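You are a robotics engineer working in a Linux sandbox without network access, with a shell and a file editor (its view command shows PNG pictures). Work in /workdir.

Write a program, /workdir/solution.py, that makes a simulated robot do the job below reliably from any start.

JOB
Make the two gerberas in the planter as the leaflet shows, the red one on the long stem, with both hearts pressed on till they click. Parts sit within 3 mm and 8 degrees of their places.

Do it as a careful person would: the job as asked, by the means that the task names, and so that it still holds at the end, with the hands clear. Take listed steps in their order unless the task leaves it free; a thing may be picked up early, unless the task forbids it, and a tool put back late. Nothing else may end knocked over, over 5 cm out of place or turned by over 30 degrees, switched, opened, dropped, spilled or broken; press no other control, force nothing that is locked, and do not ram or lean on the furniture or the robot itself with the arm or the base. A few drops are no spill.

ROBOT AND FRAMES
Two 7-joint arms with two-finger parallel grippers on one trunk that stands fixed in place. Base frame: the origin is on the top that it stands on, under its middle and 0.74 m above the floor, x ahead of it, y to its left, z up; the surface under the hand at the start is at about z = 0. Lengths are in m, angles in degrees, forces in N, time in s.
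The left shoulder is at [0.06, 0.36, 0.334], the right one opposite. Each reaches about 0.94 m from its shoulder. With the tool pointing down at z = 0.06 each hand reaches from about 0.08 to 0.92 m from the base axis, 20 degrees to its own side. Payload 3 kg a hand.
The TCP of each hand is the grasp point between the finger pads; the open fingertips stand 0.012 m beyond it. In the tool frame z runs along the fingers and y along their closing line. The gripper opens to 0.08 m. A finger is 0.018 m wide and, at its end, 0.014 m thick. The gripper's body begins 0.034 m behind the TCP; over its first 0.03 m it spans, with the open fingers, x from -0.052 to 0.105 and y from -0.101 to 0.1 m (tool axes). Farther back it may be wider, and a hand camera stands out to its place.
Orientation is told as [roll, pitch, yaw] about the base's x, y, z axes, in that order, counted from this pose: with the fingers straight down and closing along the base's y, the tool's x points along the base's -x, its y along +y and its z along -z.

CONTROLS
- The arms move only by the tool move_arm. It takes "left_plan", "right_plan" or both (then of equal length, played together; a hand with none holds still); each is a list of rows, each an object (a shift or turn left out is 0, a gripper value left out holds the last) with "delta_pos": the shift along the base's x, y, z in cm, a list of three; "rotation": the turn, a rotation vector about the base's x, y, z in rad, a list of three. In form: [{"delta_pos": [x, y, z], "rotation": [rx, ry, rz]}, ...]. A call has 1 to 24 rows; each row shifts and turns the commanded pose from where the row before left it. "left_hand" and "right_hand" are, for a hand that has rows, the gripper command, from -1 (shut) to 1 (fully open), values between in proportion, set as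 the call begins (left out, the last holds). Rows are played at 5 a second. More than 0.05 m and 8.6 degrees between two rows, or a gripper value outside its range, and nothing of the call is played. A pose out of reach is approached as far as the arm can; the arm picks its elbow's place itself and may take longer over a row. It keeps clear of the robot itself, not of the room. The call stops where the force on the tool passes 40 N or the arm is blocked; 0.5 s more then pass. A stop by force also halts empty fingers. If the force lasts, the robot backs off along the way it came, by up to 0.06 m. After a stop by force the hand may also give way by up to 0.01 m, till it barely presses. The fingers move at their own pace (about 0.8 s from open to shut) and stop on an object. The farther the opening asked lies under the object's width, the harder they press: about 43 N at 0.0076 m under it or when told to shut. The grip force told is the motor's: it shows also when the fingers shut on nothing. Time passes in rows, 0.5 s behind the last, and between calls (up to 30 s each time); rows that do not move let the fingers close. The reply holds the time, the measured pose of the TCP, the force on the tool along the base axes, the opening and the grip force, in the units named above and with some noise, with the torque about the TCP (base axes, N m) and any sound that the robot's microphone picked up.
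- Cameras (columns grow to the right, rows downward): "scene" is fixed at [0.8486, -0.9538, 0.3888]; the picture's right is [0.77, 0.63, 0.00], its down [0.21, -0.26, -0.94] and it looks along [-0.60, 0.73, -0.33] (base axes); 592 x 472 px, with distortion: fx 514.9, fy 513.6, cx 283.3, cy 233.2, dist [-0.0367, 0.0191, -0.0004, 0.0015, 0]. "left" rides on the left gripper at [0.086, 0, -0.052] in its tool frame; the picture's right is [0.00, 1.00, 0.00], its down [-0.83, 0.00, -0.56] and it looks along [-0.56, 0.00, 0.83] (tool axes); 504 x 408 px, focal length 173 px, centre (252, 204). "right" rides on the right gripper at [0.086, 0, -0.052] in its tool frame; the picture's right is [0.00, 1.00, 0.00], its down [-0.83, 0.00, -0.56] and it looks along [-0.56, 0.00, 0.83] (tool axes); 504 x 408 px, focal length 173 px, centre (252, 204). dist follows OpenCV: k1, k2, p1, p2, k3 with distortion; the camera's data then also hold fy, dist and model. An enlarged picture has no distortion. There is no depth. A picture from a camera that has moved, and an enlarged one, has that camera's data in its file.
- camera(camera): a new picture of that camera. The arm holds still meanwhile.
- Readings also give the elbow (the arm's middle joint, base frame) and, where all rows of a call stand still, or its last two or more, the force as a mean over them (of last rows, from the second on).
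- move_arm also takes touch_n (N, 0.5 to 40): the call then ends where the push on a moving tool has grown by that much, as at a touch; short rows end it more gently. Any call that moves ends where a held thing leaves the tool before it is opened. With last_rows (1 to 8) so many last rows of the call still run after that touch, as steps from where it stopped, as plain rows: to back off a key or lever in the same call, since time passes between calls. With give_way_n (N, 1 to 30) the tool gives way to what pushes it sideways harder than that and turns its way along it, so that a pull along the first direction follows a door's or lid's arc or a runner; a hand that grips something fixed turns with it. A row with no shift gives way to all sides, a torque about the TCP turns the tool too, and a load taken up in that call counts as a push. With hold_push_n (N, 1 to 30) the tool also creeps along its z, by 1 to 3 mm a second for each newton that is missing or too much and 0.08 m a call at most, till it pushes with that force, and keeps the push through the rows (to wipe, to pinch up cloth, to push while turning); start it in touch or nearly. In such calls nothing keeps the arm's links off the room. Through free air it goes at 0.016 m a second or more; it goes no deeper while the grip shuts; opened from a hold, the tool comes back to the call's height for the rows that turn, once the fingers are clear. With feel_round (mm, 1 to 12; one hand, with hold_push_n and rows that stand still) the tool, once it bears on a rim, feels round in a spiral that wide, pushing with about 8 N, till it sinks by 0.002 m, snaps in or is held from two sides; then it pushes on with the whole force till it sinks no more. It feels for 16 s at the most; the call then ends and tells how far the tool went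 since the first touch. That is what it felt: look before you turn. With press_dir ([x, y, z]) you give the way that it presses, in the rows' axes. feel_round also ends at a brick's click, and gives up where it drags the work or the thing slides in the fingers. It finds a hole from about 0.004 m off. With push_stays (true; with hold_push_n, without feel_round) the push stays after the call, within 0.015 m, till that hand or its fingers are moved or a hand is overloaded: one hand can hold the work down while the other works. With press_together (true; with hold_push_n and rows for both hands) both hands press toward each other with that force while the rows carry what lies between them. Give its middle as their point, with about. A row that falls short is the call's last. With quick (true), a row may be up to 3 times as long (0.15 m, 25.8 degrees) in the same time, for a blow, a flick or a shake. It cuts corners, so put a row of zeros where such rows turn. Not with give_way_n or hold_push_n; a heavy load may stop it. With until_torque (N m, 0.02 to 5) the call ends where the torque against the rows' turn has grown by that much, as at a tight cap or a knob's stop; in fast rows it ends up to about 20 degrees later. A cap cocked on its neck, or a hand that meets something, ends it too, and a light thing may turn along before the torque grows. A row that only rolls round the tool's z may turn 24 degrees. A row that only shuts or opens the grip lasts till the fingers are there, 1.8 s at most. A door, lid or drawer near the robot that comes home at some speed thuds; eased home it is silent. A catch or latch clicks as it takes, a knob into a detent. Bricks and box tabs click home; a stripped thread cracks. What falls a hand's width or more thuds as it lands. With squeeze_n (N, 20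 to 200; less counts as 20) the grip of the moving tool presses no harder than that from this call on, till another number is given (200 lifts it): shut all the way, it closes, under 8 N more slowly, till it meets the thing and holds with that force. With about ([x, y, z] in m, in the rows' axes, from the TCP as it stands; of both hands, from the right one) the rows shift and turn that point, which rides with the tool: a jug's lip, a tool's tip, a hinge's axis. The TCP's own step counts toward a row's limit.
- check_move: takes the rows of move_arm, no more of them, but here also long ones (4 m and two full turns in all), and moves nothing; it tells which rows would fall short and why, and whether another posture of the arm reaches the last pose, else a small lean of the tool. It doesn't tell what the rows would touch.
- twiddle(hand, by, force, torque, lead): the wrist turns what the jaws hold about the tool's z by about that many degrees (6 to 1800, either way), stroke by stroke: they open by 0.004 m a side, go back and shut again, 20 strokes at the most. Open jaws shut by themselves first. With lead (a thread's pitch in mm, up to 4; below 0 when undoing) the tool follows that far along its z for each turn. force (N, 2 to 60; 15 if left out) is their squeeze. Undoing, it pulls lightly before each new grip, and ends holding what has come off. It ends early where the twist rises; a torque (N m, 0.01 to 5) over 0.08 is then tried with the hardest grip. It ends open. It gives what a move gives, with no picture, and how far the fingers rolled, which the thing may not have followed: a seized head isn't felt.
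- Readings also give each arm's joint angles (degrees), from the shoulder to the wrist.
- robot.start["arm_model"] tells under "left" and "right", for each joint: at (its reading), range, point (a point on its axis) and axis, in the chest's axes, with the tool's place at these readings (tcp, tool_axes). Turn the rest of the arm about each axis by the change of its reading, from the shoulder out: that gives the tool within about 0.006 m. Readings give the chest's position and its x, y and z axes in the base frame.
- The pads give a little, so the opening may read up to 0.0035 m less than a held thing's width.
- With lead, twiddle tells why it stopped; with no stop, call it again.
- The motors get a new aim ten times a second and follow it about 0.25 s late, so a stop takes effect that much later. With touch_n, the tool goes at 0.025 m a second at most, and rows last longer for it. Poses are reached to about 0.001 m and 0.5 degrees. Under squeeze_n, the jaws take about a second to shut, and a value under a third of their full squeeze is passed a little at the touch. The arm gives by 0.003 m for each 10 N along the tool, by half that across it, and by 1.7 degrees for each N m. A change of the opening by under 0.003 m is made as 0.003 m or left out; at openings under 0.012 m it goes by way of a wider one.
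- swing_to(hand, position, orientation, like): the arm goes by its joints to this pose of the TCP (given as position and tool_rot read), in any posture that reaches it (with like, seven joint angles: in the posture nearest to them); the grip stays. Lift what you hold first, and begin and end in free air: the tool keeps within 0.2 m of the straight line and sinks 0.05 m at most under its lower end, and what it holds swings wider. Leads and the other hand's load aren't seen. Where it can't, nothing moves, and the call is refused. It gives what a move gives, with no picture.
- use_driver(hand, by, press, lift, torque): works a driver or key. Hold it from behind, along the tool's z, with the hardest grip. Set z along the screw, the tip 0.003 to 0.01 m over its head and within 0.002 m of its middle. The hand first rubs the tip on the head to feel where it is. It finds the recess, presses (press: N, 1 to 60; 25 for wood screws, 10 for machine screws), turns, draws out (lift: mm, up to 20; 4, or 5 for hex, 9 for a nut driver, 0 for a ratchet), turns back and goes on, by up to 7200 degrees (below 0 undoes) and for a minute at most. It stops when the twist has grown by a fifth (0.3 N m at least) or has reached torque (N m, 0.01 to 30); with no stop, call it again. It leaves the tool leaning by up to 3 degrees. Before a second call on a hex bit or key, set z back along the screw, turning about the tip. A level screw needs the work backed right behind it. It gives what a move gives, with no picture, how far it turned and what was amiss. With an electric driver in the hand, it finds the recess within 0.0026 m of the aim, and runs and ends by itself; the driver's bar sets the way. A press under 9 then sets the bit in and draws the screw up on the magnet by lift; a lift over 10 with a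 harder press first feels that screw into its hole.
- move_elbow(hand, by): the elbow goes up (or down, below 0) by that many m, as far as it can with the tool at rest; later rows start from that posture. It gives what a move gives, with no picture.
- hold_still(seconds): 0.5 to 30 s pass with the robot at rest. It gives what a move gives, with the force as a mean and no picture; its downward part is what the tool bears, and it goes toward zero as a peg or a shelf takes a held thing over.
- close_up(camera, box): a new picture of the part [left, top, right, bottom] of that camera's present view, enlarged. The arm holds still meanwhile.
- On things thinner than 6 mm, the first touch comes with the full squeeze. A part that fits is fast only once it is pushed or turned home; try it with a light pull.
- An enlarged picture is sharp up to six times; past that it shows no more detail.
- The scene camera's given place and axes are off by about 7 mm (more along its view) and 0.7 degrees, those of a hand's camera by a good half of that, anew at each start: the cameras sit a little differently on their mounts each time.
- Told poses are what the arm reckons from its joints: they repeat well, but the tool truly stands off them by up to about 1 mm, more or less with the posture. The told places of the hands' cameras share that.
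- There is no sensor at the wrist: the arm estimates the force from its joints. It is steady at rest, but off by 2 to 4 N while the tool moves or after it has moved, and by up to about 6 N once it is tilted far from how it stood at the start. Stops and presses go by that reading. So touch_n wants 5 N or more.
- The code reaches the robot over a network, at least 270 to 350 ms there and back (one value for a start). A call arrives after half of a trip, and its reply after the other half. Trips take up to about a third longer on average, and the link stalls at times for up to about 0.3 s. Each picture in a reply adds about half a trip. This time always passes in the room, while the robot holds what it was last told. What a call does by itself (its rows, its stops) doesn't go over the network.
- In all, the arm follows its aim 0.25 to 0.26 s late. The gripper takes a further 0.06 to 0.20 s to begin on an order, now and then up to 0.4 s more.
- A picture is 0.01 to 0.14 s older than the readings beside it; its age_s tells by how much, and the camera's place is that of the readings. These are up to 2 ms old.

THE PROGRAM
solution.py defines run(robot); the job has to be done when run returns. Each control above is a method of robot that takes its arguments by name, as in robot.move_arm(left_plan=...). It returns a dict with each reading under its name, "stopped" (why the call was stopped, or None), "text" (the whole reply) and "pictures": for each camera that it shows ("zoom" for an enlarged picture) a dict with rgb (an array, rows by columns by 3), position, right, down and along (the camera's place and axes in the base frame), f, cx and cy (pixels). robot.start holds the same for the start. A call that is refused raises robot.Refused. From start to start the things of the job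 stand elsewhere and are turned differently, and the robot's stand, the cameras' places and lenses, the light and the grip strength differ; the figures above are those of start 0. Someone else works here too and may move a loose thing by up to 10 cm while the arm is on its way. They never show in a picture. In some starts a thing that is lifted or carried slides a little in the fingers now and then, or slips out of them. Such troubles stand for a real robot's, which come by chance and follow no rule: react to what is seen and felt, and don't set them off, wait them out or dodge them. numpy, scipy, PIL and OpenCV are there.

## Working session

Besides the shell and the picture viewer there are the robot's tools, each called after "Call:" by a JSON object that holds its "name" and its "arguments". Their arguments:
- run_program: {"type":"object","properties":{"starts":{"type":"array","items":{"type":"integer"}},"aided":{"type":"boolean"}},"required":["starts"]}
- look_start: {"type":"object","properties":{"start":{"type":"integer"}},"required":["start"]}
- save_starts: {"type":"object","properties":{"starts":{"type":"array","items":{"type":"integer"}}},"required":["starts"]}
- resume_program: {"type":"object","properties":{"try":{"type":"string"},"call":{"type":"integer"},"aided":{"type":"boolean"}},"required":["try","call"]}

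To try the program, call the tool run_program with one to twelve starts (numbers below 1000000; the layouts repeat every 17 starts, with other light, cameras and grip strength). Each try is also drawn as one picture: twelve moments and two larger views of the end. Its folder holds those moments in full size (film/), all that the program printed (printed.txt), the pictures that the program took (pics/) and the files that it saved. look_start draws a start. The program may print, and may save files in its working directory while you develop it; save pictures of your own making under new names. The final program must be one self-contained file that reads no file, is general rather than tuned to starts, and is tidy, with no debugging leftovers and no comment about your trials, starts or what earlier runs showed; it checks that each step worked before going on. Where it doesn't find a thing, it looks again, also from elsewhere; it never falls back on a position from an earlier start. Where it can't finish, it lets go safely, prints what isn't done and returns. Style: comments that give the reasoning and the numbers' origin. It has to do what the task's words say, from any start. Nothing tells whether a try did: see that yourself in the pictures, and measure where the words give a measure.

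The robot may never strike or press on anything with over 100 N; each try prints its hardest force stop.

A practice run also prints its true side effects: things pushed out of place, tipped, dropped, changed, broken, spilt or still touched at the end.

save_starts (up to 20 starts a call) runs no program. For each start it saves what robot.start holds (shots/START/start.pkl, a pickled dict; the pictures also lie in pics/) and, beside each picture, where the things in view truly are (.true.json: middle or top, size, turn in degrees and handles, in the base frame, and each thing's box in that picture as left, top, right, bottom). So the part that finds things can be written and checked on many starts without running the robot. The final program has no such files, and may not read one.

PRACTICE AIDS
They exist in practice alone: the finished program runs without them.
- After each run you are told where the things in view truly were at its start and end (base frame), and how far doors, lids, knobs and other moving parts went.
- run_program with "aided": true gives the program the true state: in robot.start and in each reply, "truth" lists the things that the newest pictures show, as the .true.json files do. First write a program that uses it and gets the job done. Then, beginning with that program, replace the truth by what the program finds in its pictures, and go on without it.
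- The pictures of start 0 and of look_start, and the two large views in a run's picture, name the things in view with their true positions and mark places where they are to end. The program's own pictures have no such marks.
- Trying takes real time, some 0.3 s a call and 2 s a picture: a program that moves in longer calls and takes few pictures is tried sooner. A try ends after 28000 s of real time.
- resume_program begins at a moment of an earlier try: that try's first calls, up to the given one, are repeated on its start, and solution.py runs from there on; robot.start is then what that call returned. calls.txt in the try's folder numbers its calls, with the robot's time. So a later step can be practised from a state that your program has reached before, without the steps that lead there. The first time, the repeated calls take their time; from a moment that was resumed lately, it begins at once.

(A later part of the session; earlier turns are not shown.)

View /workdir/runs/042_start169/film.png

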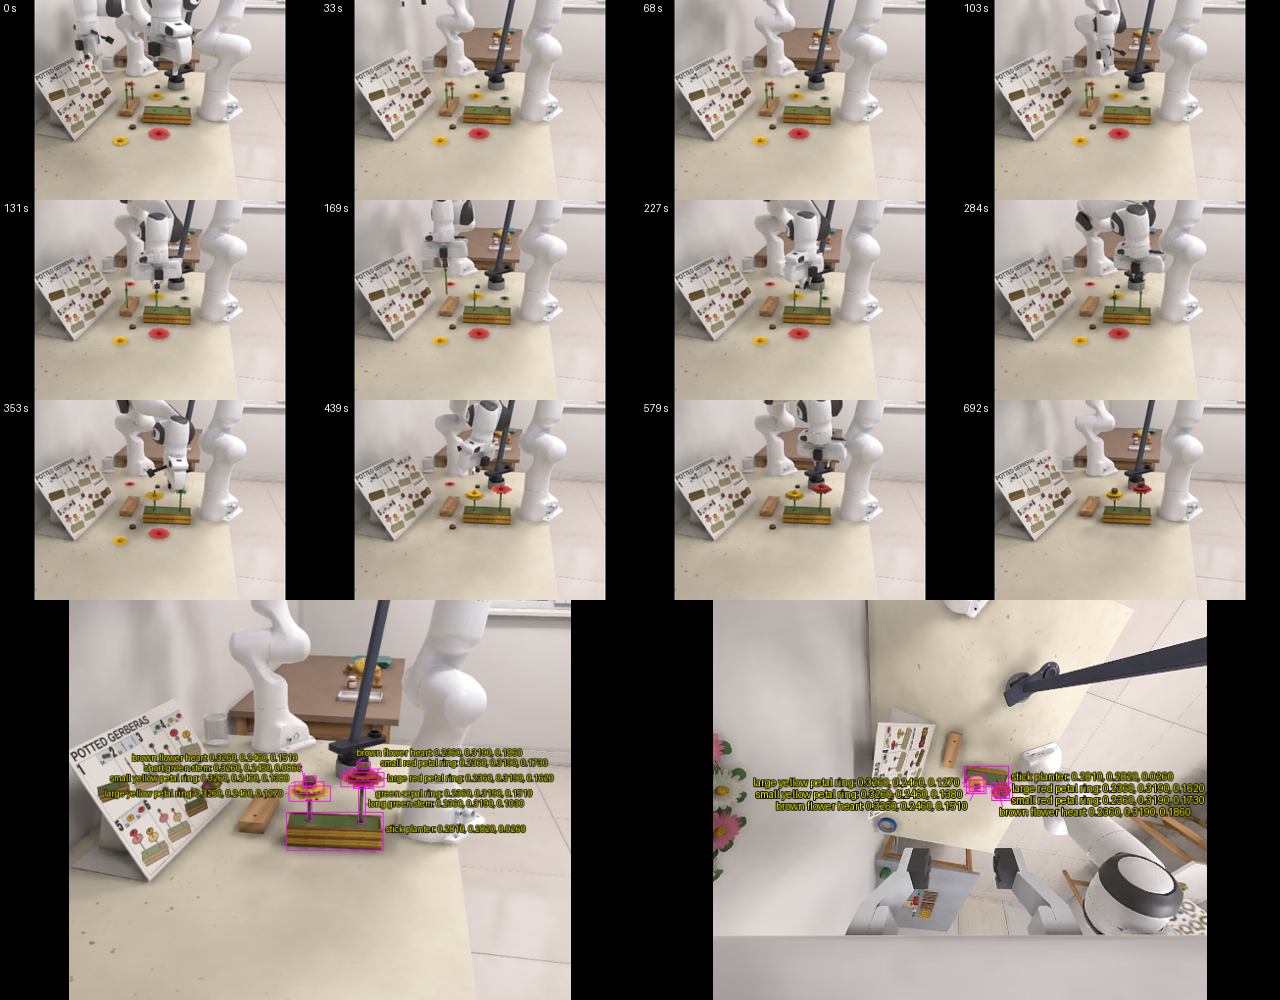

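```bash
cd /workdir; ls runs/042_start169; grep -n "out of reach\|SHORT\|PICK" runs/042_start171/log.txt | head -60; cat runs/042_start169/printed.txt | head
```

```text
calls.txt
cases.pkl
film
film.png
log.txt
pics
printed.txt
search325.pkl
solution.py
189:PICK short stem [ 0.438 -0.118  0.131] left worth 0.019 pitch 0.00 True tilt 0
233:SHORT short stem 0.3 calls 3 off [0.3 0.1]
239:PICK long stem [ 0.368 -0.046  0.166] left worth 0.020 pitch 0.00 True tilt 0
276:SHORT long stem 0.1 calls 2 off [ 0.3 -0.4]
282:PICK sepal ring [ 0.06  -0.175  0.011] left worth 0.020 pitch 0.00 True tilt 0
297:144 385s move_arm left go<pick<pick t=230.3 [0.0582,-0.1764,0.0452] [-0.2,0.3,45.0] F[0.9,-2.4,1.0] w=0.0332 q=[39,43,47,125,-56,37,-188]  {'left hand out of reach, approached as far as the arm can': "row 1 (row 1: the arm would meet the robot's body; short by 0.013 m and 0.0 degrees)"}
298:145 386s move_arm left go<pick<pick t=231.3 [0.0582,-0.1764,0.0453] [-0.3,0.3,45.0] F[0.9,-2.4,1.0] w=0.0332 q=[39,43,47,125,-56,37,-188]  {'left hand out of reach, approached as far as the arm can': "row 1 (row 1: the arm would meet the robot's body; short by 0.028 m and 0.0 degrees)"}
301:>>> the left hand did not get there: out of reach
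338:PICK sepal ring [ 0.316 -0.344  0.011] left worth 0.020 pitch 0.00 True tilt 0
373:SHORT sepal ring -1.2 calls 3 off [ 0.5 -0.6]
379:PICK sepal ring [ 0.059 -0.176  0.011] left worth 0.020 pitch 0.00 True tilt 0
395:225 579s move_arm left go<pick<pick t=359.0 [0.0583,-0.1768,0.0452] [0.0,-0.1,45.0] F[2.3,-3.1,1.5] w=0.0338 q=[39,43,48,124,-55,38,-188]  {'left hand out of reach, approached as far as the arm can': "row 1 (row 1: the arm would meet the robot's body; short by 0.013 m and 0.0 degrees)"}
396:226 580s move_arm left go<pick<pick t=360.1 [0.0583,-0.1768,0.0453] [0.0,-0.1,45.0] F[2.3,-3.1,1.5] w=0.0338 q=[39,43,48,124,-55,38,-188]  {'left hand out of reach, approached as far as the arm can': "row 1 (row 1: the arm would meet the robot's body; short by 0.028 m and 0.0 degrees)"}
399:>>> the left hand did not get there: out of reach
436:PICK sepal ring [ 0.059 -0.176  0.011] left worth 0.020 pitch 0.00 True tilt 0
468:SHORT sepal ring 0.2 calls 2 off [ 0.1 -0.3]
474:PICK large yellow ring [ 0.508 -0.298  0.011] left worth 0.018 pitch 0.25 True tilt 0
514:SHORT large yellow ring 0.0 calls 5 off [0.5 0.4]
520:PICK large red ring [ 0.204 -0.011  0.011] left worth 0.020 pitch 0.00 True tilt 0
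555:SHORT large red ring 0.7 calls 3 off [-0.1  0.3]
561:PICK small yellow ring [0.2   0.159 0.011] left worth 0.018 pitch 0.25 True tilt 0
592:SHORT small yellow ring -1.8 calls 3 off [ 0.2 -0.3]
598:PICK small red ring [ 0.525 -0.164  0.011] left worth 0.020 pitch 0.00 True tilt 0
629:SHORT small red ring 0.9 calls 4 off [ 1.  -0.8]
635:PICK heart [ 0.41  -0.372  0.014] left worth 0.018 pitch 0.25 True tilt 0
672:SHORT heart 1.0 calls 4 off [-0.4 -0.9]
682:PICK heart [ 0.09  -0.055  0.014] left worth 0.013 pitch 0.50 False tilt 0
711:PICK heart [ 0.208 -0.05   0.014] left worth 0.020 pitch 0.00 True tilt 0
745:SHORT heart 1.6 calls 5 off [-0.5 -1.1]
the fingers missed the small red ring
Both gerberas are made.
```

```bash
cd /workdir; sed -n 278,304p runs/042_start171/log.txt | cut -c1-220; echo ...; sed -n 432,452p runs/042_start171/log.txt | cut -c1-220
```

```text
129 349s move_arm left grip<let_go<place t=202.3 [0.3166,-0.1449,0.1682] [0.0,0.0,-95.0] F[-0.4,-1.4,2.6] w=0.0184 q=[59,16,4,124,-2,40,-31]  
130 351s move_arm left go<rise<place t=203.8 [0.3166,-0.1449,0.2583] [0.0,0.0,-95.0] F[1.5,-1.8,-2.0] w=0.0184 q=[58,8,5,120,-1,52,-31]  
131 352s close_up left look_at<shows<place #57  
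   sight 0.82 [-0.2  0.7  0. ] shows
PICK sepal ring [ 0.06  -0.175  0.011] left worth 0.020 pitch 0.00 True tilt 0
132 355s move_arm left grip<pick<pick t=206.4 [0.3169,-0.1449,0.2579] [0.0,0.0,-95.0] F[1.5,-1.8,-1.8] w=0.0332 q=[58,8,5,120,-1,52,-31]  
133 358s swing_to right swing<follow<rest t=208.8 [0.2377,-0.0512,0.7671] [0.0,-0.1,59.9] F[-1.4,2.2,-1.5] w=0.0799 q=[60,-9,0,57,0,131,0] dq=0.4  
134 364s swing_to left swing<follow<travel t=212.5 [0.292,0.0842,0.2998] [-0.1,0.1,-81.1] F[0.0,-3.9,0.0] w=0.0332 q=[50,-31,0,154,0,57,-31] dq=0.2  
135 368s swing_to left swing<follow<travel t=215.5 [0.2392,-0.0381,0.1981] [-17.2,5.9,160.3] F[0.6,0.1,1.4] w=0.0332 q=[39,-2,32,141,-18,52,-116] dq=2.0  
136 371s swing_to left swing<follow<travel t=218.5 [0.0602,-0.1746,0.1769] [0.0,-0.2,44.8] F[-1.4,-1.3,1.1] w=0.0332 q=[23,28,68,128,-37,47,-200] dq=1.0  
137 372s swing_to left swing<follow<travel t=219.9 [0.0603,-0.1746,0.117] [0.1,-0.3,44.9] F[0.7,-1.5,1.9] w=0.0332 q=[31,34,58,127,-45,42,-195] dq=1.0  
138 373s check_move left can_go<approach<pick  
139 374s close_up left look_at<measure<pick #58  
   sight 0.69 [-1.4 -1.5  0. ] measure
140 374s check_move left can_go<measure<pick  
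141 378s move_arm left go<measure<pick t=225.3 [0.1032,-0.1326,0.0566] [0.1,-0.2,44.9] F[1.3,-2.3,0.1] w=0.0332 q=[30,36,50,133,-54,34,-193]  
142 380s close_up left look_at<measure<pick #59  
   sight 0.71 [ 0.1 -0.4  0. ] measure
143 384s move_arm left go<pick<pick t=229.2 [0.0587,-0.1764,0.0472] [-0.3,0.3,45.0] F[0.7,-2.3,1.3] w=0.0332 q=[39,42,48,125,-55,37,-188]  
144 385s move_arm left go<pick<pick t=230.3 [0.0582,-0.1764,0.0452] [-0.2,0.3,45.0] F[0.9,-2.4,1.0] w=0.0332 q=[39,43,47,125,-56,37,-188]  {'left hand out of reach, approached as far as the arm can': "row 1 (row 1: the a
145 386s move_arm left go<pick<pick t=231.3 [0.0582,-0.1764,0.0453] [-0.3,0.3,45.0] F[0.9,-2.4,1.0] w=0.0332 q=[39,43,47,125,-56,37,-188]  {'left hand out of reach, approached as far as the arm can': "row 1 (row 1: the a
146 387s move_arm left grip<pick<pick t=232.3 [0.0582,-0.1764,0.0452] [-0.3,0.3,45.0] F[0.8,-2.2,1.1] w=0.0332 q=[39,43,47,125,-56,37,-188]  
147 389s move_arm left go<pick<pick t=234.1 [0.0586,-0.1764,0.1453] [-0.3,0.3,45.0] F[0.2,-1.9,1.4] w=0.0332 q=[28,31,62,128,-41,44,-197]  
>>> the left hand did not get there: out of reach
148 392s swing_to left swing<follow<withdraw t=236.3 [0.2703,-0.0626,0.2598] [-13.2,-17.7,83.9] F[0.2,-1.5,1.5] w=0.0332 q=[34,-3,36,132,-20,62,-197] dq=5.0  
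149 394s swing_to left swing<follow<withdraw t=238.3 [0.2912,0.0837,0.4499] [-0.2,0.0,113.4] F[-1.1,-4.5,0.9] w=0.0332 q=[51,-36,0,136,0,81,-196] dq=0.7  
150 397s swing_to left swing<follow<withdraw t=240.3 [0.3946,-0.0384,0.2999] [-0.2,-0.3,113.4] F[-1.2,-3.5,0.9] w=0.0332 q=[51,-2,-1,126,0,56,-196] dq=0.7  
...
260 651s swing_to left swing<follow<travel t=408.7 [0.1547,-0.1015,0.2282] [8.4,-0.6,-127.1] F[0.4,-1.0,0.2] w=0.0799 q=[105,-8,-26,145,-15,36,-37] dq=3.4  
261 653s swing_to left swing<follow<travel t=410.6 [0.159,-0.1181,0.1739] [0.1,-0.1,-150.2] F[0.9,-1.3,1.6] w=0.0799 q=[77,4,2,139,0,36,-72] dq=1.6  
262 654s close_up left look_at<look_round<examine #105  
>>> SEARCH sepal ring [ 0.06  -0.175  0.006] score 1.76 [ 0.059 -0.176  0.006] tilt 0 pics 105
PICK sepal ring [ 0.059 -0.176  0.011] left worth 0.020 pitch 0.00 True tilt 0
263 664s move_arm left grip<pick<pick t=417.2 [0.1589,-0.118,0.1739] [0.1,-0.1,-150.1] F[0.9,-1.1,1.7] w=0.0327 q=[77,4,2,140,0,36,-72]  
264 666s swing_to right swing<follow<rest t=419.0 [0.2379,-0.0515,0.7673] [0.1,0.0,60.0] F[-1.9,-0.1,-0.4] w=0.0799 q=[60,-9,0,57,0,131,0] dq=0.5  
265 672s swing_to left swing<follow<travel t=423.2 [0.1126,-0.1286,0.1035] [-7.8,2.3,170.1] F[0.2,-1.3,1.1] w=0.0327 q=[56,19,28,133,-22,39,-89] dq=1.0  
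266 675s swing_to left swing<follow<travel t=425.1 [0.059,-0.1757,0.1167] [0.1,0.2,134.8] F[0.6,-2.6,2.4] w=0.0327 q=[32,34,57,128,-44,41,-105] dq=0.3  
267 675s check_move left can_go<approach<pick  
268 676s close_up left look_at<measure<pick #106  
   sight 0.70 [ 0.5 -0.2  0. ] measure
269 680s move_arm left go<pick<pick t=429.5 [0.0589,-0.1766,0.0469] [0.0,0.0,135.0] F[0.6,-2.4,1.1] w=0.0327 q=[40,42,46,125,-54,37,-99]  
270 682s move_arm left go<pick<pick t=431.6 [0.0598,-0.1765,0.0169] [0.0,0.0,135.0] F[0.4,-2.6,-0.3] w=0.0327 q=[43,45,42,123,-57,35,-97]  
271 683s close_up left look_at<sighted<close_on #107  
   sight 0.80 [ 0.3 -0.2  0. ] sighted
272 685s move_arm left grip<close_on<pick t=433.5 [0.0598,-0.1765,0.0172] [-0.1,-0.4,135.0] F[0.5,-2.1,-0.1] w=0.0173 q=[43,45,43,123,-56,35,-98]  
273 687s close_up left look_at<sighted<close_on #108  
   sight 0.80 [ 0.4 -0.1 -0. ] sighted
274 690s move_arm left go<pick<pick t=435.7 [0.0595,-0.1753,0.1165] [-0.1,-0.4,135.0] F[-0.1,-1.9,0.8] w=0.0173 q=[32,34,57,127,-44,42,-105]  
275 696s swing_to left swing<follow<travel t=438.5 [0.0905,-0.0825,0.0563] [-21.9,-17.4,166.4] F[0.9,-3.6,0.5] w=0.0173 q=[50,30,33,128,-11,54,-106] dq=0.7  
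```

```bash
cd /workdir; cat src/b_plan.py
```

```text
# ---------------------------------------------------------------- the things

# Sizes as the kit measures in enlarged pictures; width is what the fingers close on.
Kind = namedtuple("Kind", "name colour radius height width")
SHORT_STEM = Kind("short stem", "green", 0.0085, 0.131, 0.006)
LONG_STEM = Kind("long stem", "green", 0.0085, 0.166, 0.006)
SEPAL = Kind("sepal ring", "green", 0.0265, 0.011, 0.019)
LARGE_YELLOW = Kind("large yellow ring", "yellow", 0.0455, 0.011, 0.019)
LARGE_RED = Kind("large red ring", "red", 0.0455, 0.011, 0.019)
SMALL_YELLOW = Kind("small yellow ring", "yellow", 0.0325, 0.011, 0.019)
SMALL_RED = Kind("small red ring", "red", 0.0325, 0.011, 0.019)
HEART = Kind("heart", "brown", 0.0142, 0.014, 0.028)
STEMS = (SHORT_STEM, LONG_STEM)
COLOURS = ("yellow", "red")
# The leaflet's steps, each for the yellow and then the red flower: the hand then meets less in its way.
STEPS = (STEMS, (SEPAL, SEPAL), (LARGE_YELLOW, LARGE_RED), (SMALL_YELLOW, SMALL_RED), (HEART, HEART))
KINDS = tuple(dict.fromkeys(kind for step in STEPS for kind in step))

JAWS = 0.08             # the gripper's full opening

# Measured like the kit: length, width and height of the planter and of the block that the stems stand in.
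PLANTER = np.array([0.214, 0.074, 0.052])
BLOCK = np.array([0.17, 0.06, 0.03])
SOCKET_DEPTH = 0.032
PETALS = 0.004          # how thick a ring is beside its hub
PIN = 0.041             # a stem's thin end above its collar, which takes the rings and the heart
HEART_TRAVEL = 0.003    # how far above its seat a heart bears until it is pressed
LEAFLET_WIDTH, LEAFLET_HEIGHT, LEAFLET_DEPTH = 0.42, 0.265, 0.19
LEAFLET_LEAN = np.radians(30)
# The strip along the wall, behind the leaflet's lower edge, where things like tape and pens are kept.
STORE_FRONT, STORE_HEIGHT = 0.09, 0.11


class Part:
    """A part of the kit: the middle of its top, and the way that its top faces."""

    def __init__(self, kind, point, axis=UP, sure=True):
        self.kind, self.point, self.axis = kind, np.array(point, float), np.array(axis, float)
        self.width = kind.width     # between the fingers
        self.sure = sure            # false after a fall or a move, until it has been looked at from close by

    def foot(self):
        return self.point - self.axis * self.kind.height

    def middle(self):
        return self.point - self.axis * self.kind.height / 2

    def stands(self):
        """Whether it is as the kit lays it out: upright, with its foot at the table."""
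        return self.axis[2] > 0.999 and self.foot()[2] < 0.001

    def distance(self, points):
        if self.kind in STEMS:
            return to_rod(points, self.foot(), self.point, 0.007)
        return np.minimum(to_drum(points, self.foot(), self.kind.width / 2, self.kind.height, self.axis),
                          to_drum(points, self.foot(), self.kind.radius, PETALS, self.axis))

    def corners(self):
        rim = circle(12) @ tipped(self.axis).T * (self.kind.radius + 0.004)
        return np.vstack([self.point + rim, self.foot() + rim])

    def balls(self):
        if self.kind in STEMS:
            return [(*p, 0.009) for p in np.linspace(self.foot() + 0.008 * self.axis, self.point, 9)]
        rim = circle(10) @ tipped(self.axis).T
        return [(*p, 0.009) for p in self.foot() + 0.005 * self.axis + rim * (self.kind.radius - 0.008)]


def upright_pitch(held):
    """The tool's pitch at which a held part stands upright."""
    return np.arctan2(held.axis[0], -held.axis[2])


def as_gripped(kind, pitch, shift=0.0, lowest=None):
    """Where a standing part is to lie in the tool's axes, for a tool at this pitch.

    With a shift along the closing line, the hand keeps off something and one finger sweeps the part in."""
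    axis = np.array([np.sin(pitch), 0, -np.cos(pitch)])
    if kind in STEMS:
        return Part(kind, 0.018 * axis, axis)       # the pads then lie wholly on the pin and leave the collar in view
    # The fingers' lowest corner stays just over the table or the petals. A leaning finger
    # is shifted, so that its 18 mm wide end crosses the part's axis nearer to that corner.
    lowest = lowest or (0.0025 if kind is HEART else PETALS + 0.0008)
    inset = 0.009 - 0.0045 * min(abs(pitch) / 0.45, 1)
    crossing = np.array([np.sign(pitch) * (inset - 0.009), shift, 0.012])
    return Part(kind, crossing + axis * (kind.height - lowest - inset * abs(np.sin(pitch))), axis)


def by_the_corners(kind):
    """More such places, for getting at a ring or heart where every millimetre counts: the fingers
    stay higher up, with 4 mm of their width past the part's axis and their opening used to within 3 mm."""
    grips = [as_gripped(kind, 0, shift, lowest=0.006 if kind is HEART else 0.007) for shift in (0, 0.023, -0.023)]
    return [Part(kind, held.point + [off, 0, 0], held.axis) for held in grips for off in (-0.005, 0.005)]


def by_the_hub(kind, lean):
    """Where a fallen ring or heart is to lie, whose height is known only to 2 mm."""
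    return as_gripped(kind, lean, lowest=0.0035 if kind is HEART else PETALS + 0.0022)


def upside_down(kind, lean):
    """The same for one that lies on its head, and is taken across its whole width."""
    upright = as_gripped(kind, lean, lowest=0.0022)
    held = Part(kind, upright.foot(), -upright.axis)
    held.width = min(2 * kind.radius, JAWS)
    if held.width == JAWS:
        # A large ring is wider than the jaws. It is wedged between their edges, with its middle 15 mm beyond these.
        held.point += (0.015 + 0.009 * np.cos(lean) ** 2) * np.cross(held.axis, CLOSING) * np.sign(lean or 1)
    return held


def by_the_shaft(kind, pitch):
    """The same for a stem that lies flat. The pitch is that at which it would stand upright."""
    axis = np.array([np.sin(pitch), 0, -np.cos(pitch)])
    held = Part(kind, np.array([0, 0, 0.0075]) + kind.height / 2 * axis, axis)
    held.width = 0.008
    return held


def box_corners(box, size):
    corners = np.array([(x, y, z) for x in (-0.5, 0.5) for y in (-0.5, 0.5) for z in (-1, 0)])
    return box[0] + corners * size @ turn(2, box[1]).T


class Room:
    """What stands on the table, as far as it is known."""

    def __init__(self):
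        self.leaflet = None     # middle of its lower edge, the way to the wall, half its width
        self.planter = None     # middle of its top, yaw
        self.block = None
        self.parts = []
        self.floor = 0.0        # the height to keep above

    def leaflet_corners(self):
        middle, back, half = self.leaflet
        slope = LEAFLET_HEIGHT * (UP + back * np.tan(LEAFLET_LEAN))
        sideways = half * np.cross(UP, back)
        return np.array([middle + up * slope + side * sideways for up in (0.02, 1) for side in (-1, 1)])

    def to_leaflet(self, points):
        """Distance to the leaflet, its prop and the strip along the wall."""
        middle, back, half = self.leaflet
        p = points - middle
        face = p[..., 2] * np.sin(LEAFLET_LEAN) - p @ back * np.cos(LEAFLET_LEAN)
        sheet = np.maximum.reduce([face, p[..., 2] - LEAFLET_HEIGHT, abs(p @ np.cross(UP, back)) - half]) - 0.004
        return np.minimum(sheet, np.maximum(STORE_FRONT - p @ back, p[..., 2] - STORE_HEIGHT))

    def to_wall(self, points):
        """Distance to the wall behind the leaflet, which may stand 7 degrees askew to it."""
        middle, back, _ = self.leaflet
        p = points - middle
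        return LEAFLET_DEPTH - p @ back - 0.12 * abs(p @ np.cross(UP, back))

    def ground(self, places):
        """The height of the table, the planter or the block at these places."""
        return np.maximum.reduce([size[2] * (to_box(level(places), level(box[0]), turn(2, box[1]), size / 2) < 0)
                                  for box, size in ((self.planter, PLANTER), (self.block, BLOCK)) if box])

    def distance(self, points, skip=()):
        found = [to_mast(points), self.to_leaflet(points)]
        for box, size in ((self.planter, PLANTER), (self.block, BLOCK)):
            if box is not None and not any(box is other for other in skip):
                found.append(to_box(points, level(box[0]) + UP * size[2] / 2, turn(2, box[1]), size / 2))
        found += [part.distance(points) for part in self.parts if not any(part is other for other in skip)]
        return np.minimum.reduce(found)


# ---------------------------------------------------------------- planning

AMPLE = 0.03            # a gap that covers swing_to's landing up to 5 degrees off the posture asked
SCANT = 0.002           # the least gap at a place that has been measured from close by
PLAY = 0.08             # joints keep this far (4.5 degrees) off their stops, lest the arm swing its elbow to help them
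YAWS = np.radians(np.arange(0, 360, 5))

# axes: the ways that the tool may be turned. places and aside give, for such axes, the TCP places that
# must be and one that had better be clear; watched, a place that the camera should see in the end.
# scene: what gaps() has to know.
Route = namedtuple("Route", "axes places scene aside watched", defaults=(None, None))
Posture = namedtuple("Posture", "worth gap q axes")


def between_balls(points, radii, others, other_radii):
    """For each ball, the gap to the nearest of some other balls (leading dimensions broadcast)."""
    square = dot(points, points)[..., None] + dot(others, others)[..., None, :]
    square = square - 2 * points @ np.swapaxes(others, -1, -2)
    return (np.sqrt(np.maximum(square, 0)) - other_radii).min(-1) - radii


def gaps(room, hand, q, load=(), skip=(), opening=None, other_q=None, low=False):
    """The least gap between an arm in postures q and everything else.

    Without other_q, only that of the other arm counts which can't be turned away.
    With low, the fingers and their load may come down to the table."""
    arm, other = hand.arm, hand.other.arm
    balls, radii, link = arm.balls(q, hand.opening if opening is None else opening, load)
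    b, r, k = balls[..., link >= 2, :], radii[link >= 2], link[link >= 2]
    # The wall can't be nearer than the shoulders' own room for turning.
    slack = max(0.2 - min(room.to_wall(arm.shoulder), room.to_wall(other.shoulder)), 0)
    gap = np.minimum.reduce([room.distance(b, skip), room.to_wall(b) + slack,
                             to_plinth(b, arm.shoulder), to_plinth(b, other.shoulder)]) - r
    # The table's height is certain, and so is the hand's at the end of a route.
    height = b[..., 2] - room.floor - r
    gap = np.minimum(gap, np.where(low & (k >= 5), 3 * height - 2 * SCANT + (k >= 7), height))
    # The guard is no solid thing: within 7 mm it may refuse a move, beyond that it needs no margin to speak of.
    # It leaves the load alone.
    guard = np.minimum(to_guard(b, arm.shoulder), to_guard(b, other.shoulder)) - r
    gap = np.minimum(gap, np.where((k >= 5) & (k <= 7), np.maximum(3 * (guard - 0.006), 0.5 * guard), 1))
    # Between the arms the guard wants some 13 mm.
    if other_q is None:
        gap = np.minimum(gap, to_rod(b, other.shoulder - 0.2 * UP, other.shoulder, 0.085) - r)
    else:
        gap = np.minimum(gap, between_balls(b, r, *other.balls(other_q, JAWS)[:2]) - 0.013)
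    own = between_balls(b[..., k >= 4, :], r[k >= 4], balls[..., link <= 1, :], radii[link <= 1])
    # A folded forearm may lie close along the shoulder, as the joints alone decide that gap.
    own = np.where(k[k >= 4] == 4, 3 * own + 0.003, own)
    # The arm may shift its elbow a little as it sees fit, so the links round it need 1 cm more.
    return np.minimum((gap - 0.01 * (k <= 3)).min(-1), own.min(-1))


def postures(room, hand, route):
    """Postures for following a route, the best first."""
    steep = (route.axes[:, 2, 2] < -0.5).all()
    swivels = np.radians([0, -15, 15, -30, 30, -50, 50] if steep else np.arange(-180, 180, 20))
    axes, swivel = np.repeat(route.axes, len(swivels), 0), np.tile(swivels, len(route.axes))
    places = np.array([np.broadcast_to(place, (len(axes), 3)) for place in route.places(axes)])
    q, free = hand.arm.solve(places[0], axes, swivel)
    ok = free > PLAY
    if not ok.any():
        return []
    q, axes, swivel, free = [q[ok]], axes[ok], swivel[ok], free[ok]
    for shift in np.diff(places[:, ok], axis=0):
        moved, play = hand.arm.track(q[-1], shift)
        q, free = q + [moved], np.minimum(free, play)
    q = np.array(q)
    gap = np.where(free > PLAY, np.minimum(gaps(room, hand, q, low=True, **route.scene).min(0), 0.06), -1)
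    if route.watched:
        sight = np.linspace(route.watched(axes), places[-1, ok] + axes @ CAMERA, 20)
        gap[room.distance(sight, route.scene["skip"]).min(0) < 0] /= 4
    # Where this step has gone wrong before, and within some 25 degrees of that, the gap is trusted less.
    for place, turned in hand.shunned:
        alike = np.exp(-(np.linalg.norm(axes - turned, axis=(1, 2)) / 0.6) ** 2)
        gap *= 0.25 ** (alike * (np.linalg.norm(places[-1, ok] - place, axis=1) < 0.03))
    # With its elbow high, the arm has the most room.
    sag = abs(swivel) + 0.7 * abs(q[-1, :, 4]) if steep else 4 * (0.65 - hand.arm.frames(q[-1])[3][0][:, 2])
    worth = (np.minimum(gap, AMPLE) + 0.1 * gap + 0.03 * np.minimum(free, 0.3)
             - 0.008 * sag - 0.0005 * abs(q[0, :, 6] - hand.q[6]))
    if route.aside:
        extra, free = hand.arm.track(q[0], route.aside(axes) - places[0, ok])
        worth += 0.4 * np.clip(gaps(room, hand, extra, low=True, **route.scene), 0, 0.02) * (free > PLAY)
    return [Posture(worth[i], gap[i], q[:, i], axes[i]) for i in np.argsort(-worth) if gap[i] > SCANT]


def high_stations(arm, rolls):
    """Postures with the tool pointing down from above the flowers, all round the shoulder."""
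    stations = []
    for angle in np.radians(np.arange(-150, 151, 25)):
        ring = level(arm.shoulder) + np.array([r * heading(angle) + z * UP for r in (0.36, 0.52) for z in (0.3, 0.45)])
        solved, free = arm.solve(ring, tool_axes(angle), np.zeros(1))
        stations += [np.append(q[:6], q7) for q in solved[free > PLAY] for q7 in rolls]
    return np.array(stations)


def joint_path(room, hand, goal, **scene):
    """Postures that lead to the goal by straight moves of the joints, or None.

    The direct move is tried first; else the shortest way over stations: above both ends, high above
    the table, and with some joints moved sooner than others. Only the legs that the search asks for are checked."""
    arm, start = hand.arm, hand.q
    scene = dict(scene, other_q=hand.other.q)
    stations = [start, goal]
    for q in (start, goal):
        tcp, axes = arm.frames(q)[6]
        ups = np.array([way * height for way in (UP, -axes[:, 2]) for height in (0.06, 0.13, 0.24)])
        for solved, free in (arm.solve(tcp + ups[:, None], axes, np.array([-0.5, 0, 0.5])),
                             arm.track(q + np.zeros((6, 1)), ups)):
            stations += list(solved[free > PLAY])
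    uneven = start + (goal - start) * np.random.default_rng(0).random((60, 7))
    stations = np.vstack([stations, high_stations(arm, (start[6], goal[6])), uneven])
    own_gap = gaps(room, hand, stations, **scene)
    for margin in (AMPLE, 0.018, 0.008):
        keep = np.flatnonzero((own_gap > margin) | (np.arange(len(stations)) < 2))
        nodes, need = stations[keep], np.minimum(own_gap[keep] - 0.003, margin)
        cost = np.linalg.norm((nodes[:, None] - nodes) * [1, 1, 0.7, 0.7, 0.4, 0.4, 0.2], axis=-1) + 0.3
        checked = set()
        for _ in range(300):
            length, before = dijkstra(cost, indices=1, return_predecessors=True)
            if not np.isfinite(length[0]):
                break
            way = [0]
            while way[-1] != 1:
                way.append(before[way[-1]])
            for i, j in zip(way, way[1:]):
                if (i, j) not in checked:
                    line = np.linspace(nodes[i], nodes[j], int(abs(nodes[i] - nodes[j]).max() / 0.04) + 2)
                    # A tight end excuses a tight gap only near itself.
                    travel = np.linspace(0, cost[i, j] - 0.3, len(line))
                    least = np.minimum(np.minimum(need[i] + 0.04 * travel, need[j] + 0.04 * travel[::-1]), margin)
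                    if (gaps(room, hand, line, **scene) < least).any():
                        cost[i, j] = cost[j, i] = 0         # 0 means no leg
                        break
                    checked.add((i, j))
            else:
                return nodes[way[1:]]
    return None


def arms_apart(hand, q, theirs):
    """For each ball of an arm in postures q, its gap to the other arm in any of its postures."""
    others, other_radii, link = hand.other.arm.balls(theirs)
    others, other_radii = others[:, link >= 2].reshape(-1, 3), np.tile(other_radii[link >= 2], len(theirs))
    return between_balls(*hand.arm.balls(q, JAWS)[:2], others, other_radii)


def in_its_sweep(hand, q):
    """Whether an arm in postures q is within 4 cm of where the other shoulder (0.13 m wide of its axis) turns."""
    balls, radii, _ = hand.arm.balls(q, JAWS)
    shoulder = hand.other.arm.shoulder
    return (to_rod(balls, shoulder - 0.05 * UP, shoulder + 0.1 * UP, 0.13) - radii).min(-1) < 0.04


def held_high(q1, q7=0.0):
    """The arm raised over its shoulder, with the tool pointing down from 0.76 m: above all the work."""
    return np.array([q1, -0.15, 0, 1.0, 0, np.pi - 0.85, q7])


def rest_postures(room, hand, keep_clear):
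    """Postures in which an idle arm waits, best first, with their gaps to the other arm's postures.
    What matters most is that the wide shoulder turns its narrow side to the work."""
    q = np.array([held_high(q1) for q1 in np.radians(np.arange(-130, 131, 10))])
    free = gaps(room, hand, q, other_q=hand.other.q, opening=JAWS)
    each = arms_apart(hand, q, keep_clear)
    # The shoulder (the first 8 balls) can't get far away; the rest of the arm should.
    worth = (np.minimum(each.min(1), 0.05) + 0.2 * np.minimum(each[:, 8:].min(1), 0.15) + 0.3 * np.minimum(free, 0.05)
             - 0.004 * abs(q[:, 0] - hand.q[0]))
    return [(q[i], each[i].min()) for i in np.argsort(-worth) if free[i] > 0.01]
```

```bash
cd /workdir; sed -n 1,470p src/f_job.py
```

```text
# ---------------------------------------------------------------- routes

# held: where the part is to lie in the tool's axes. direct: whether it can then go straight to its flower.
Grasp = namedtuple("Grasp", "worth hand held direct")

PLACING_PITCHES = (0, 0.25, 0.5)            # a lowered camera would see the held part too flat
FETCHING_PITCHES = PLACING_PITCHES + (-0.18, -0.35, 0.68, 0.85)     # beyond these the hand meets the table

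# A part that lies askew, or up on the planter, can also be taken with the tool leaning more.
LEANS = FETCHING_PITCHES + (-0.5, -0.65, -0.8, -0.95, 1.05, 1.25)
SHAFT_PITCHES = (-1.57, -1.75, -1.35, -2.05, -1.05, 1.57, 1.75, 1.35)       # for a lying stem, the best first


def camera_side(axes):
    return np.cross(UP, axes[..., 1])


def wrong_way(held):
    """Whether a part is held so that no pitch of the tool sets it on its foot."""
    return abs(upright_pitch(held)) > (1 if held.kind in STEMS else np.pi / 2)


def pick_route(part, held, under=()):
    """First look, way in and grip; and a second look from where the camera is nearly above the part."""
    camera = np.linalg.norm(np.cross(CAMERA - held.point, held.axis))
    opening = min(held.width + 0.014 + 2 * abs(held.point[1]), JAWS)

    def places(axes):
        grip = part.point - axes @ held.point
        away = part.axis if part.kind in STEMS and part.axis[2] > 0.7 else -axes[..., 2]
        if held.width < JAWS:
            return [grip + distance * away for distance in (0.1, 0.06, 0.03, 0)]
        # The jaws come down where the ring is narrower than they are, and slide on to it.
        off = grip - part.point
        off = 0.014 * unit(off - part.axis * dot(off, part.axis)[..., None])
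        return [grip + off + distance * away for distance in (0.1, 0.05, 0)] + [grip]

    def aside(axes):
        return places(axes)[-1] + 0.04 * UP - (camera - 0.025) * camera_side(axes)

    def near_edge(axes):
        return part.point - min(part.kind.height - 0.002, 0.02) * UP + part.kind.width / 2 * camera_side(axes)

    # However the part lies, the hand has to come from above and keep its fingertips off the table.
    axes = tipped(part.axis) @ tool_axes(YAWS, upright_pitch(held))
    tips = places(axes)[-1][:, 2] + 0.012 * axes[:, 2, 2] - abs(axes[:, 2, :2]) @ [0.009, opening / 2 + 0.014]
    # The part may lie close to others without harm, as it only rises from among them.
    load = [(x, y, z, radius - 0.02) for x, y, z, radius in held.balls() if part.kind not in STEMS]
    scene = dict(load=load, skip=[part, *under], opening=opening)
    looks = (aside, near_edge) if part.stands() else ()
    return Route(axes[(axes[:, 2, 2] < -0.3) & (tips > 0.001)], places, scene, *looks)


def laying_route(held, spot):
    """The way down to a spot of the table, with the part as nearly upright as may be; or else lying flat."""
    pitch = upright_pitch(held)
    if held.kind in STEMS or wrong_way(held):
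        pitch -= np.sign(pitch) * (np.pi / 2 if held.kind in STEMS else np.pi)
    pitch = np.clip(pitch, min(FETCHING_PITCHES), max(FETCHING_PITCHES))
    up = tool_axes(0, pitch)[2]
    lowest = min(held.point @ up, held.foot() @ up - held.kind.radius * np.linalg.norm(np.cross(held.axis, up)))

    def places(axes):
        return [spot - level(axes @ held.middle()) + (height - lowest) * UP for height in (0.08, 0.01, 0)]

    return Route(tool_axes(YAWS, pitch), places, dict(load=held.balls(), opening=min(held.width + 0.014, JAWS)))


def passing_route(part, held, distances):
    """The way of either hand to a part that is passed from one to the other in free air."""
    def places(axes):
        return [part.point - axes @ held.point - distance * axes[..., 2] for distance in distances]

    return Route(tipped(part.axis) @ tool_axes(YAWS[::6], upright_pitch(held)), places, dict(opening=JAWS))


def place_route(held, mouth, depth, skip):
    """First look, way down and seat for a held part whose foot goes in at the mouth; and a second look."""
    camera = CAMERA - held.foot()
    above, beside = camera @ held.axis, np.linalg.norm(np.cross(camera, held.axis))

    def past_the_part(axes, height, least):
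        back = ((held.kind.radius + 0.012) * (height + above) - beside * height) / above
        return mouth - axes @ held.foot() + height * UP - max(back, least) * camera_side(axes)

    def places(axes):
        first = past_the_part(axes, 0.04 if held.kind in STEMS else 0.09, 0)
        return [first] + [mouth - axes @ held.foot() + height * UP for height in (0.06, 0.01, -depth)]

    def aside(axes):
        return past_the_part(axes, 0.03, beside - 0.025)

    scene = dict(load=held.balls(), skip=skip, opening=held.kind.width + 0.012)
    return Route(tool_axes(YAWS, upright_pitch(held)), places, scene, aside)


def ease(room, hand, route):
    """The gap with which a hand can follow a route; beyond 2 cm it makes no difference."""
    return min(max([way.gap for way in postures(room, hand, route)], default=-1), 0.02)


# ---------------------------------------------------------------- the two arms at the table

class Bench:
    """Getting about, and knowing where things are."""

    def __init__(self, robot):
        readings = {key: value for key, value in robot.start.items() if key.startswith(("left_", "right_"))}
        left, right = self.hands = [Hand(robot, name, readings) for name in ("left", "right")]
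        left.other, right.other = right, left
        self.room = Room()
        self.flowers = ([], [])     # the parts fitted, from the stem up: yellow flower, red flower
        self.sockets = None
        self.table = None           # an outline within which there surely is table
        self.resting = set()
        self.charts = []            # the last views from above
        self.lost_at = None         # where the working hand was when something last went missing

    def loose(self, kind=None):
        fitted = self.flowers[0] + self.flowers[1]
        return [part for part in self.room.parts if part not in fitted and kind in (None, part.kind)]

    def wanted(self, kind):
        """How many parts of a kind must be lying about."""
        used = self.flowers[0] + self.flowers[1] + [hand.held for hand in self.hands if hand.held]
        return sum(step.count(kind) for step in STEPS) - sum(part.kind is kind for part in used)

    def follow(self, hand, goals):
        """Swing to the first of some postures that has a free way; where the arm strays from it, find a new one."""
        for goal in goals:
            for _ in range(6):
                way = joint_path(self.room, hand, goal, load=hand.load())
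                if way is None:
                    break
                self.resting.discard(hand)
                if hand.swing(way):
                    return True
        return False

    def withdraw(self, hand):
        """Leave the other arm room to turn."""
        if hand not in self.resting and in_its_sweep(hand, hand.q):
            q = high_stations(hand.arm, [hand.q[6]])
            q = q[~in_its_sweep(hand, q) & (gaps(self.room, hand, q, load=hand.load(), other_q=hand.other.q) > AMPLE)]
            self.follow(hand, q[np.argsort(np.linalg.norm(q - hand.q, axis=1))][:3])

    def rest(self, hand, keep_clear):
        """Have an arm wait where it leaves the other one these postures."""
        best = max([gap for _, gap in rest_postures(self.room, hand, keep_clear)[:1]], default=0)
        if hand not in self.resting or arms_apart(hand, hand.q, keep_clear).min() < min(best, 0.045) - 0.005:
            self.withdraw(hand.other)
            if self.follow(hand, [q for q, _ in rest_postures(self.room, hand, keep_clear)[:4]]):
                self.resting.add(hand)
        return hand in self.resting

    def travel(self, hand, q):
        """Bring a hand to the first of some postures, with the other arm out of the way of them all."""
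        for _ in range(2):
            if self.rest(hand.other, q) and self.follow(hand, q[:1]):
                return
            self.rest(hand, hand.other.q[None])
        raise Trouble(f"no free way for the {hand.name} arm")

    def approach(self, hand, route):
        """Go to a route's first place in the best posture. Returns the tool's axes."""
        for _ in range(6):
            way = next(iter(postures(self.room, hand, route)), None)
            if way is None:
                break
            hand.bound_for = route.places(way.axes)[-1], way.axes
            try:
                self.travel(hand, way.q)
                if hand.can_go(*route.places(way.axes)[1:]):
                    return way.axes
            except Slipped:
                raise
            except Trouble as trouble:
                print(trouble)
            hand.shun()
        raise Trouble(f"the {hand.name} hand has no room there")

    # ------------------------------------------------------------ looking round

    def survey(self):
        """Find the leaflet, which tells where the wall is; then all the rest; then set the cameras up."""
        views = {hand: [hand.seen_through(hand.lens)] for hand in self.hands}
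        pairs = []
        for spin, lift in ((0, 0.1), (1.0, 0.08), (-2.0, -0.08)):
            for hand in self.hands:
                if spin:
                    hand.go(hand.tcp, turn(2, spin) @ hand.axes, wary=True)
                    views[hand].append(hand.look())
                hand.go(hand.tcp + lift * (UP + 0.5 * unit(level(hand.arm.shoulder - hand.tcp))))
                views[hand].append(hand.look())
                pairs.append(views[hand][-2:])
            self.room.leaflet = find_leaflet(pairs)
            if self.room.leaflet:
                break
        else:
            raise Trouble("the leaflet was not found")
        # Until the things are found, keep above the tallest of them.
        self.room.floor = LONG_STEM.height + 0.02
        for _ in range(3):
            overviews = self.take_stock()
            self.room.floor = 0.0
            for hand in [hand for hand in self.hands if not hand.calibrated]:
                try:
                    self.calibrate(hand)
                except Trouble as trouble:
                    print(trouble)
                # Once its camera is set up, the pictures that a hand has taken place everything to about 2 mm.
                for view in views[hand] + [view for seer, view in overviews if seer is hand]:
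                    view.eye, view.axes = hand.seated(view.eye, view.axes)
            if all(hand.calibrated for hand in self.hands):
                break
        pairs += [(views[hand][-1], view) for hand, view in overviews]
        self.room.leaflet = find_leaflet(pairs) or self.room.leaflet
        self.sockets = self.room.planter = self.room.block = None
        self.read([view for _, view in overviews], [Part(part.kind, part.point, sure=False) for part in self.loose()])
        if self.sockets is None:
            self.take_stock()
        # Nothing has fallen yet, so every part faces up.
        for part in self.room.parts:
            part.sure = True
        middle, back, half = self.room.leaflet
        self.table = cv2.convexHull(np.float32([place[:2] for place in (
            [part.point for part in self.room.parts] + [hand.arm.shoulder for hand in self.hands]
            + [middle + side * half * np.cross(UP, back) for side in (-1, 1)])]))

    def take_stock(self):
        """Look down from high above, from more and more places until nothing is missing."""
        self.lost_at = min((hand.tcp for hand in self.hands), key=lambda tcp: tcp[2])
        places, overviews, before = GRID[::10, ::10].reshape(-1, 3), [], self.loose()
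        places = places[work_area(self.room, places) & (places[:, 0] > 0) & (abs(places[:, 1]) < 0.65)]
        for inward in (0.7, 0.1, 1.3):
            for hand in self.hands:
                self.withdraw(hand)
            free = [hand for hand in self.hands if not hand.held]
            for hand in free:
                side = np.sign(hand.arm.shoulder[1])
                goals = [held_high(-side * (inward + more)) for more in (0, 0.2, -0.2, 0.5, -0.5)]
                if self.follow(hand, [q for q in goals if gaps(self.room, hand, q, other_q=hand.other.q) > AMPLE]):
                    self.resting.add(hand)
            overviews += [(hand, hand.look_closely(places)) for hand in free if hand in self.resting]
            if overviews and self.read([view for _, view in overviews], before):
                break
        if self.sockets is None:
            raise Trouble("the planter was not found")
        return overviews

    def read(self, views, before):
        """Place all things by some views, given the parts that lay about before. Tells whether all were found."""
        room, before = self.room, list(before)
        self.charts = charts = [Chart(view, room) for view in views]
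        complete = self.find_planter(charts)
        if self.sockets is None:
            return False
        room.parts = self.flowers[0] + self.flowers[1]
        for chart in charts:
            chart.cover(box_corners(room.planter, PLANTER + [0.008, 0.008, 0]))
        block = find_box(charts, "wood", 0.02, BLOCK[:2], room.block)
        if block:
            room.block = (block[0] + BLOCK[2] * UP, block[1])
            room.parts += find_stems(charts, room.block, [kind for kind in STEMS if self.wanted(kind)])
            for chart in charts:
                chart.cover(box_corners(room.block, BLOCK + [0.008, 0.008, 0]))
        if self.table is not None:
            # A part is moved by 0.1 m at most, or falls near the hand; what shows farther off is something else.
            near = apart(GRID, self.lost_at) < FALL
            for old in before:
                near |= apart(GRID, old.point) < 0.16
            for chart in charts:
                chart.free &= near
        # Large rings come before small ones, for which a half hidden one could be taken.
        for kind in KINDS[2:]:
            for chart in charts:
                for part in room.parts:
                    chart.cover(part.corners())
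            room.parts += find_discs(charts, kind, self.wanted(kind))
        complete &= room.block is not None and all(len(self.loose(kind)) == self.wanted(kind) for kind in KINDS)
        # From above, a ring that is upside down looks the same; what was known of it holds only if it has not moved.
        for part in self.loose():
            same = [old for old in before
                    if old.kind is part.kind and old.sure and apart(old.middle(), part.middle()) < 0.006]
            part.sure = part.kind in STEMS
            if same:
                room.parts[room.parts.index(part)] = same[0]
                before.remove(same[0])
        for old in before:
            if len(self.loose(old.kind)) < self.wanted(old.kind):
                room.parts.append(Part(old.kind, old.point, old.axis, sure=False))
        return complete

    def find_planter(self, charts):
        """Place the sockets and the flowers in them: by the felt, or by the large rings once these hide it."""
        heads = [(flower[2], find_discs(charts, flower[2].kind, 1, flower[2].foot()[2]))
                 for flower in self.flowers if len(flower) > 2]
        if heads:
            shifts = [level(found[0].point - ring.point) for ring, found in heads if found]
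            if not shifts:
                return False
            sockets = [self.sockets[0] + shifts[0], self.sockets[1] + shifts[-1]]
        else:
            box = find_box(charts, "green", PLANTER[2], FELT, self.room.planter)
            if box is None:
                return False
            # The planter is the same from both sides; seen from the robot, the red flower is to be on the left.
            to_red = np.cross(UP, box[0]) if self.sockets is None else self.sockets[1] - self.sockets[0]
            half = SOCKET_PITCH / 2 * heading(box[1]) * np.sign(heading(box[1]) @ to_red)
            sockets = [box[0] + side * half + PLANTER[2] * UP for side in (-1, 1)]
        # What has been measured from close by is better than this, unless the planter has moved.
        if self.sockets is None or apart(np.array(sockets), self.sockets).max() > 0.008:
            for socket, flower in zip(sockets, self.flowers):
                for part in flower:
                    part.point = level(socket) + part.point[2] * UP
            x, y, _ = sockets[1] - sockets[0]
            self.sockets, self.room.planter = sockets, (np.mean(sockets, axis=0), np.arctan2(y, x))
        return True

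    def calibrate(self, hand):
        """Find how the camera sits on the hand (off by some 4 mm and 0.4 degrees), from views of a hub.

        Turning the wrist shows the shift; views from several places with the same turn show the tilt."""
        def stations(ring, lift):
            offsets = ((0, 0, -0.23), (0.05, 0.06, -0.15), (0, 0, -0.07), (-0.07, 0, -0.07), (-0.04, -0.06, -0.15))
            return Route(tool_axes(YAWS), lambda axes: [ring.point + axes @ offset + lift * UP for offset in offsets],
                         dict(opening=JAWS))

        # Any hub will do that faces up: on the table, or else on a flower.
        rings = [part for part in self.room.parts if part.kind not in STEMS + (HEART,)
                 and not any(part in flower[:-1] for flower in self.flowers)]
        options = [(way.worth - 0.15 * lift - 0.05 * (ring not in self.loose()), way, ring, lift)
                   for ring in rings for lift in (0, 0.05, 0.11)
                   for way in postures(self.room, hand, stations(ring, lift))[:1]]
        if not options:
            raise Trouble(f"no ring for setting up the {hand.name} camera")
        _, way, ring, lift = max(options, key=lambda option: option[0])
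        hand.shunned.append(hand.arm.frames(way.q[-1])[6])
        rolls = np.tile(way.q[0], (24, 1))
        rolls[:, 6] = np.linspace(hand.arm.low[6] + 0.1, hand.arm.high[6] - 0.1, 24)
        rolls = rolls[gaps(self.room, hand, rolls, opening=JAWS) > 0.02]
        rolls = [rolls[np.argmax(np.cos(rolls[:, 6] - way.q[0, 6] - by))] for by in (2.1, -2.1) if len(rolls)]
        sightings = []
        for k, q in enumerate(rolls + list(way.q)):
            if k <= len(rolls):
                self.travel(hand, np.vstack([q, way.q]))
            else:
                hand.go(hand.arm.frames(q)[6][0])
            view = hand.look_at(ring.point, 0.04)
            # Along its view the camera may be three times as far off, and the hub then looks too large or too small.
            places = ring.point + np.linspace(-0.016, 0.016, 9)[:, None] * unit(ring.point - view.eye)
            ray, match = max((HUB_OUTLINE.sight(view, place, UP, 0.025) for place in places), key=lambda seen: seen[1])
            if match < 0.4:
                raise Lost(f"the {ring.kind.name} is not where it was")
            sightings.append((view.eye, view.axes, ray @ view.axes))

        def misses(x):
            seat = Rotation.from_rotvec(x[3:6]).as_matrix()
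            return np.ravel([np.cross(axes @ seat @ ray, x[6:] - eye - axes @ x[:3]) for eye, axes, ray in sightings])

        def misfit(x):
            # The scales are the doubts: of a sighting, of the seat as the robot's data give it, of the arm's height.
            return np.r_[misses(x) / 0.0002, x[:3] / [0.003, 0.003, 0.006], x[3:6] / 0.005,
                         (x[8] - ring.point[2]) / 0.0005]

        fit = least_squares(misfit, np.r_[np.zeros(6), ring.point], x_scale=0.001)
        if abs(misses(fit.x)).max() > 0.0007:
            raise Lost(f"the views for setting up the {hand.name} camera disagree")
        hand.mount, hand.calibrated, hand.shunned = fit.x[:6], True, []

    def measure(self, hand, route, axes, outline, point, name):
        """Where a thing is, from the route's first look and, if there is room, from the second."""
        aside = route.aside(axes)
        q, free = hand.arm.track(hand.q, np.linspace(hand.tcp, aside, 4) - hand.tcp)
        gap = gaps(self.room, hand, q, other_q=hand.other.q, low=True, **route.scene).min()
        clear = free.min() > PLAY and gap > 0.008
        eyes, rays, height = [], [], point[2]
        for reach in (0.015, 0.004):
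            view = hand.look_at(point, reach + 0.025)
            ray, match = outline.sight(view, point, UP, reach)
            if match < 0.35:
                raise Lost(f"the {name} is not where it was")
            eyes, rays = eyes + [view.eye], rays + [ray]
            point, miss = meeting_point(eyes, rays, height, 0.0007)
            if len(rays) == 2 or not clear or not hand.can_go(aside):
                break
            hand.go(aside, wary=True)
        # The tool's readings alone make them miss by up to 0.9 mm.
        if miss > 0.0012:
            raise Lost(f"two views of the {name} disagree")
        return point

    def viewpoints(self, hand, place):
        """Three postures from which the camera sees a place plainly and from well apart, and what they are worth."""
        def station(out, above):
            offset = [out, 0, -above] - CAMERA
            return Route(tool_axes(YAWS[::3]), lambda axes: [place + axes @ offset], dict(opening=JAWS))

        ways = [way for offset in ((0.13, 0.25), (0.2, 0.22), (0.15, 0.35), (0.03, 0.33))
                for way in postures(self.room, hand, station(*offset))]
        if not ways:
            return 0, []
        eyes = np.array([hand.arm.frames(way.q[0])[6][0] + way.axes @ CAMERA for way in ways])
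        patch = place + 0.005 * UP + 0.015 * circle(5)
        lines = patch[:, None] + (eyes[:, None] - patch)[:, :, None] * np.linspace(0.02, 0.7, 50)[:, None]
        plain = (self.room.distance(lines).min(-1) > 0.002).mean(-1)
        worth, sights, chosen = 1 + plain + 15 * np.array([way.worth for way in ways]), unit(eyes - place), []
        for _ in range(3):
            best = worth.argmax()
            chosen.append((worth[best], ways[best].q))
            worth = worth * np.minimum(np.linalg.norm(sights - sights[best], axis=1) / 0.7, 1)
        return sum(worth for worth, _ in chosen), [q for _, q in chosen]

    def look_round(self, place, reach):
        """Enlarged views of all within reach of a place, from three sides."""
        options = {hand: self.viewpoints(hand, place) for hand in self.hands}
        hand = max(self.hands, key=lambda hand: options[hand][0] + 0.1 * (hand not in self.resting) + hand.calibrated)
        stations, views = options[hand][1], []
        hand.grip(JAWS)
        for q in sorted(stations, key=lambda q: q[0, 6]):
            try:
                self.travel(hand, q)
                views.append(hand.look_at(place, reach))
            except Trouble as trouble:
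                print(trouble)
        return views

    def examine(self, kind, place):
        """Find how a part lies near a place, if it is there; one that shows far out or faintly gets a second look."""
        for reach in (0.05, 0.015):
            views = self.look_round(place, reach + max(kind.radius, kind.height / 2))
            if len(views) < 2:
                return
            score, part = Search(views, kind, self.room).best(place, reach)
            if score < 0.9:
                return
            if score > 1.3 and apart(part.middle(), place) < 0.03:
                break
            place = part.middle()
        # Green on green, a part on the felt has only its edges and its pattern to show.
        if score > (0.9 if kind.colour == "green" and self.room.ground(place) == PLANTER[2] else 1.15):
            self.room.parts.append(part)

    def account_for_parts(self):
        """Look closely at the parts that have moved, and for those that are missing."""
        for part in self.loose():
            if not part.sure:
                self.room.parts.remove(part)
                self.examine(part.kind, part.middle())
        for kind in KINDS:
            if len(self.loose(kind)) < self.wanted(kind):
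                for place in hiding_places(self.charts, kind, self.room, self.lost_at):
                    if len(self.loose(kind)) < self.wanted(kind):
                        self.examine(kind, place)
            if len(self.loose(kind)) < self.wanted(kind):
                raise Impasse(f"the {kind.name} was not found")


# ---------------------------------------------------------------- the job

class Job(Bench):
    """Taking the parts and fitting them."""

    def __init__(self, robot):
        super().__init__(robot)
        self.holes = {}             # where each stem stood in the block
        self.undone = []
```

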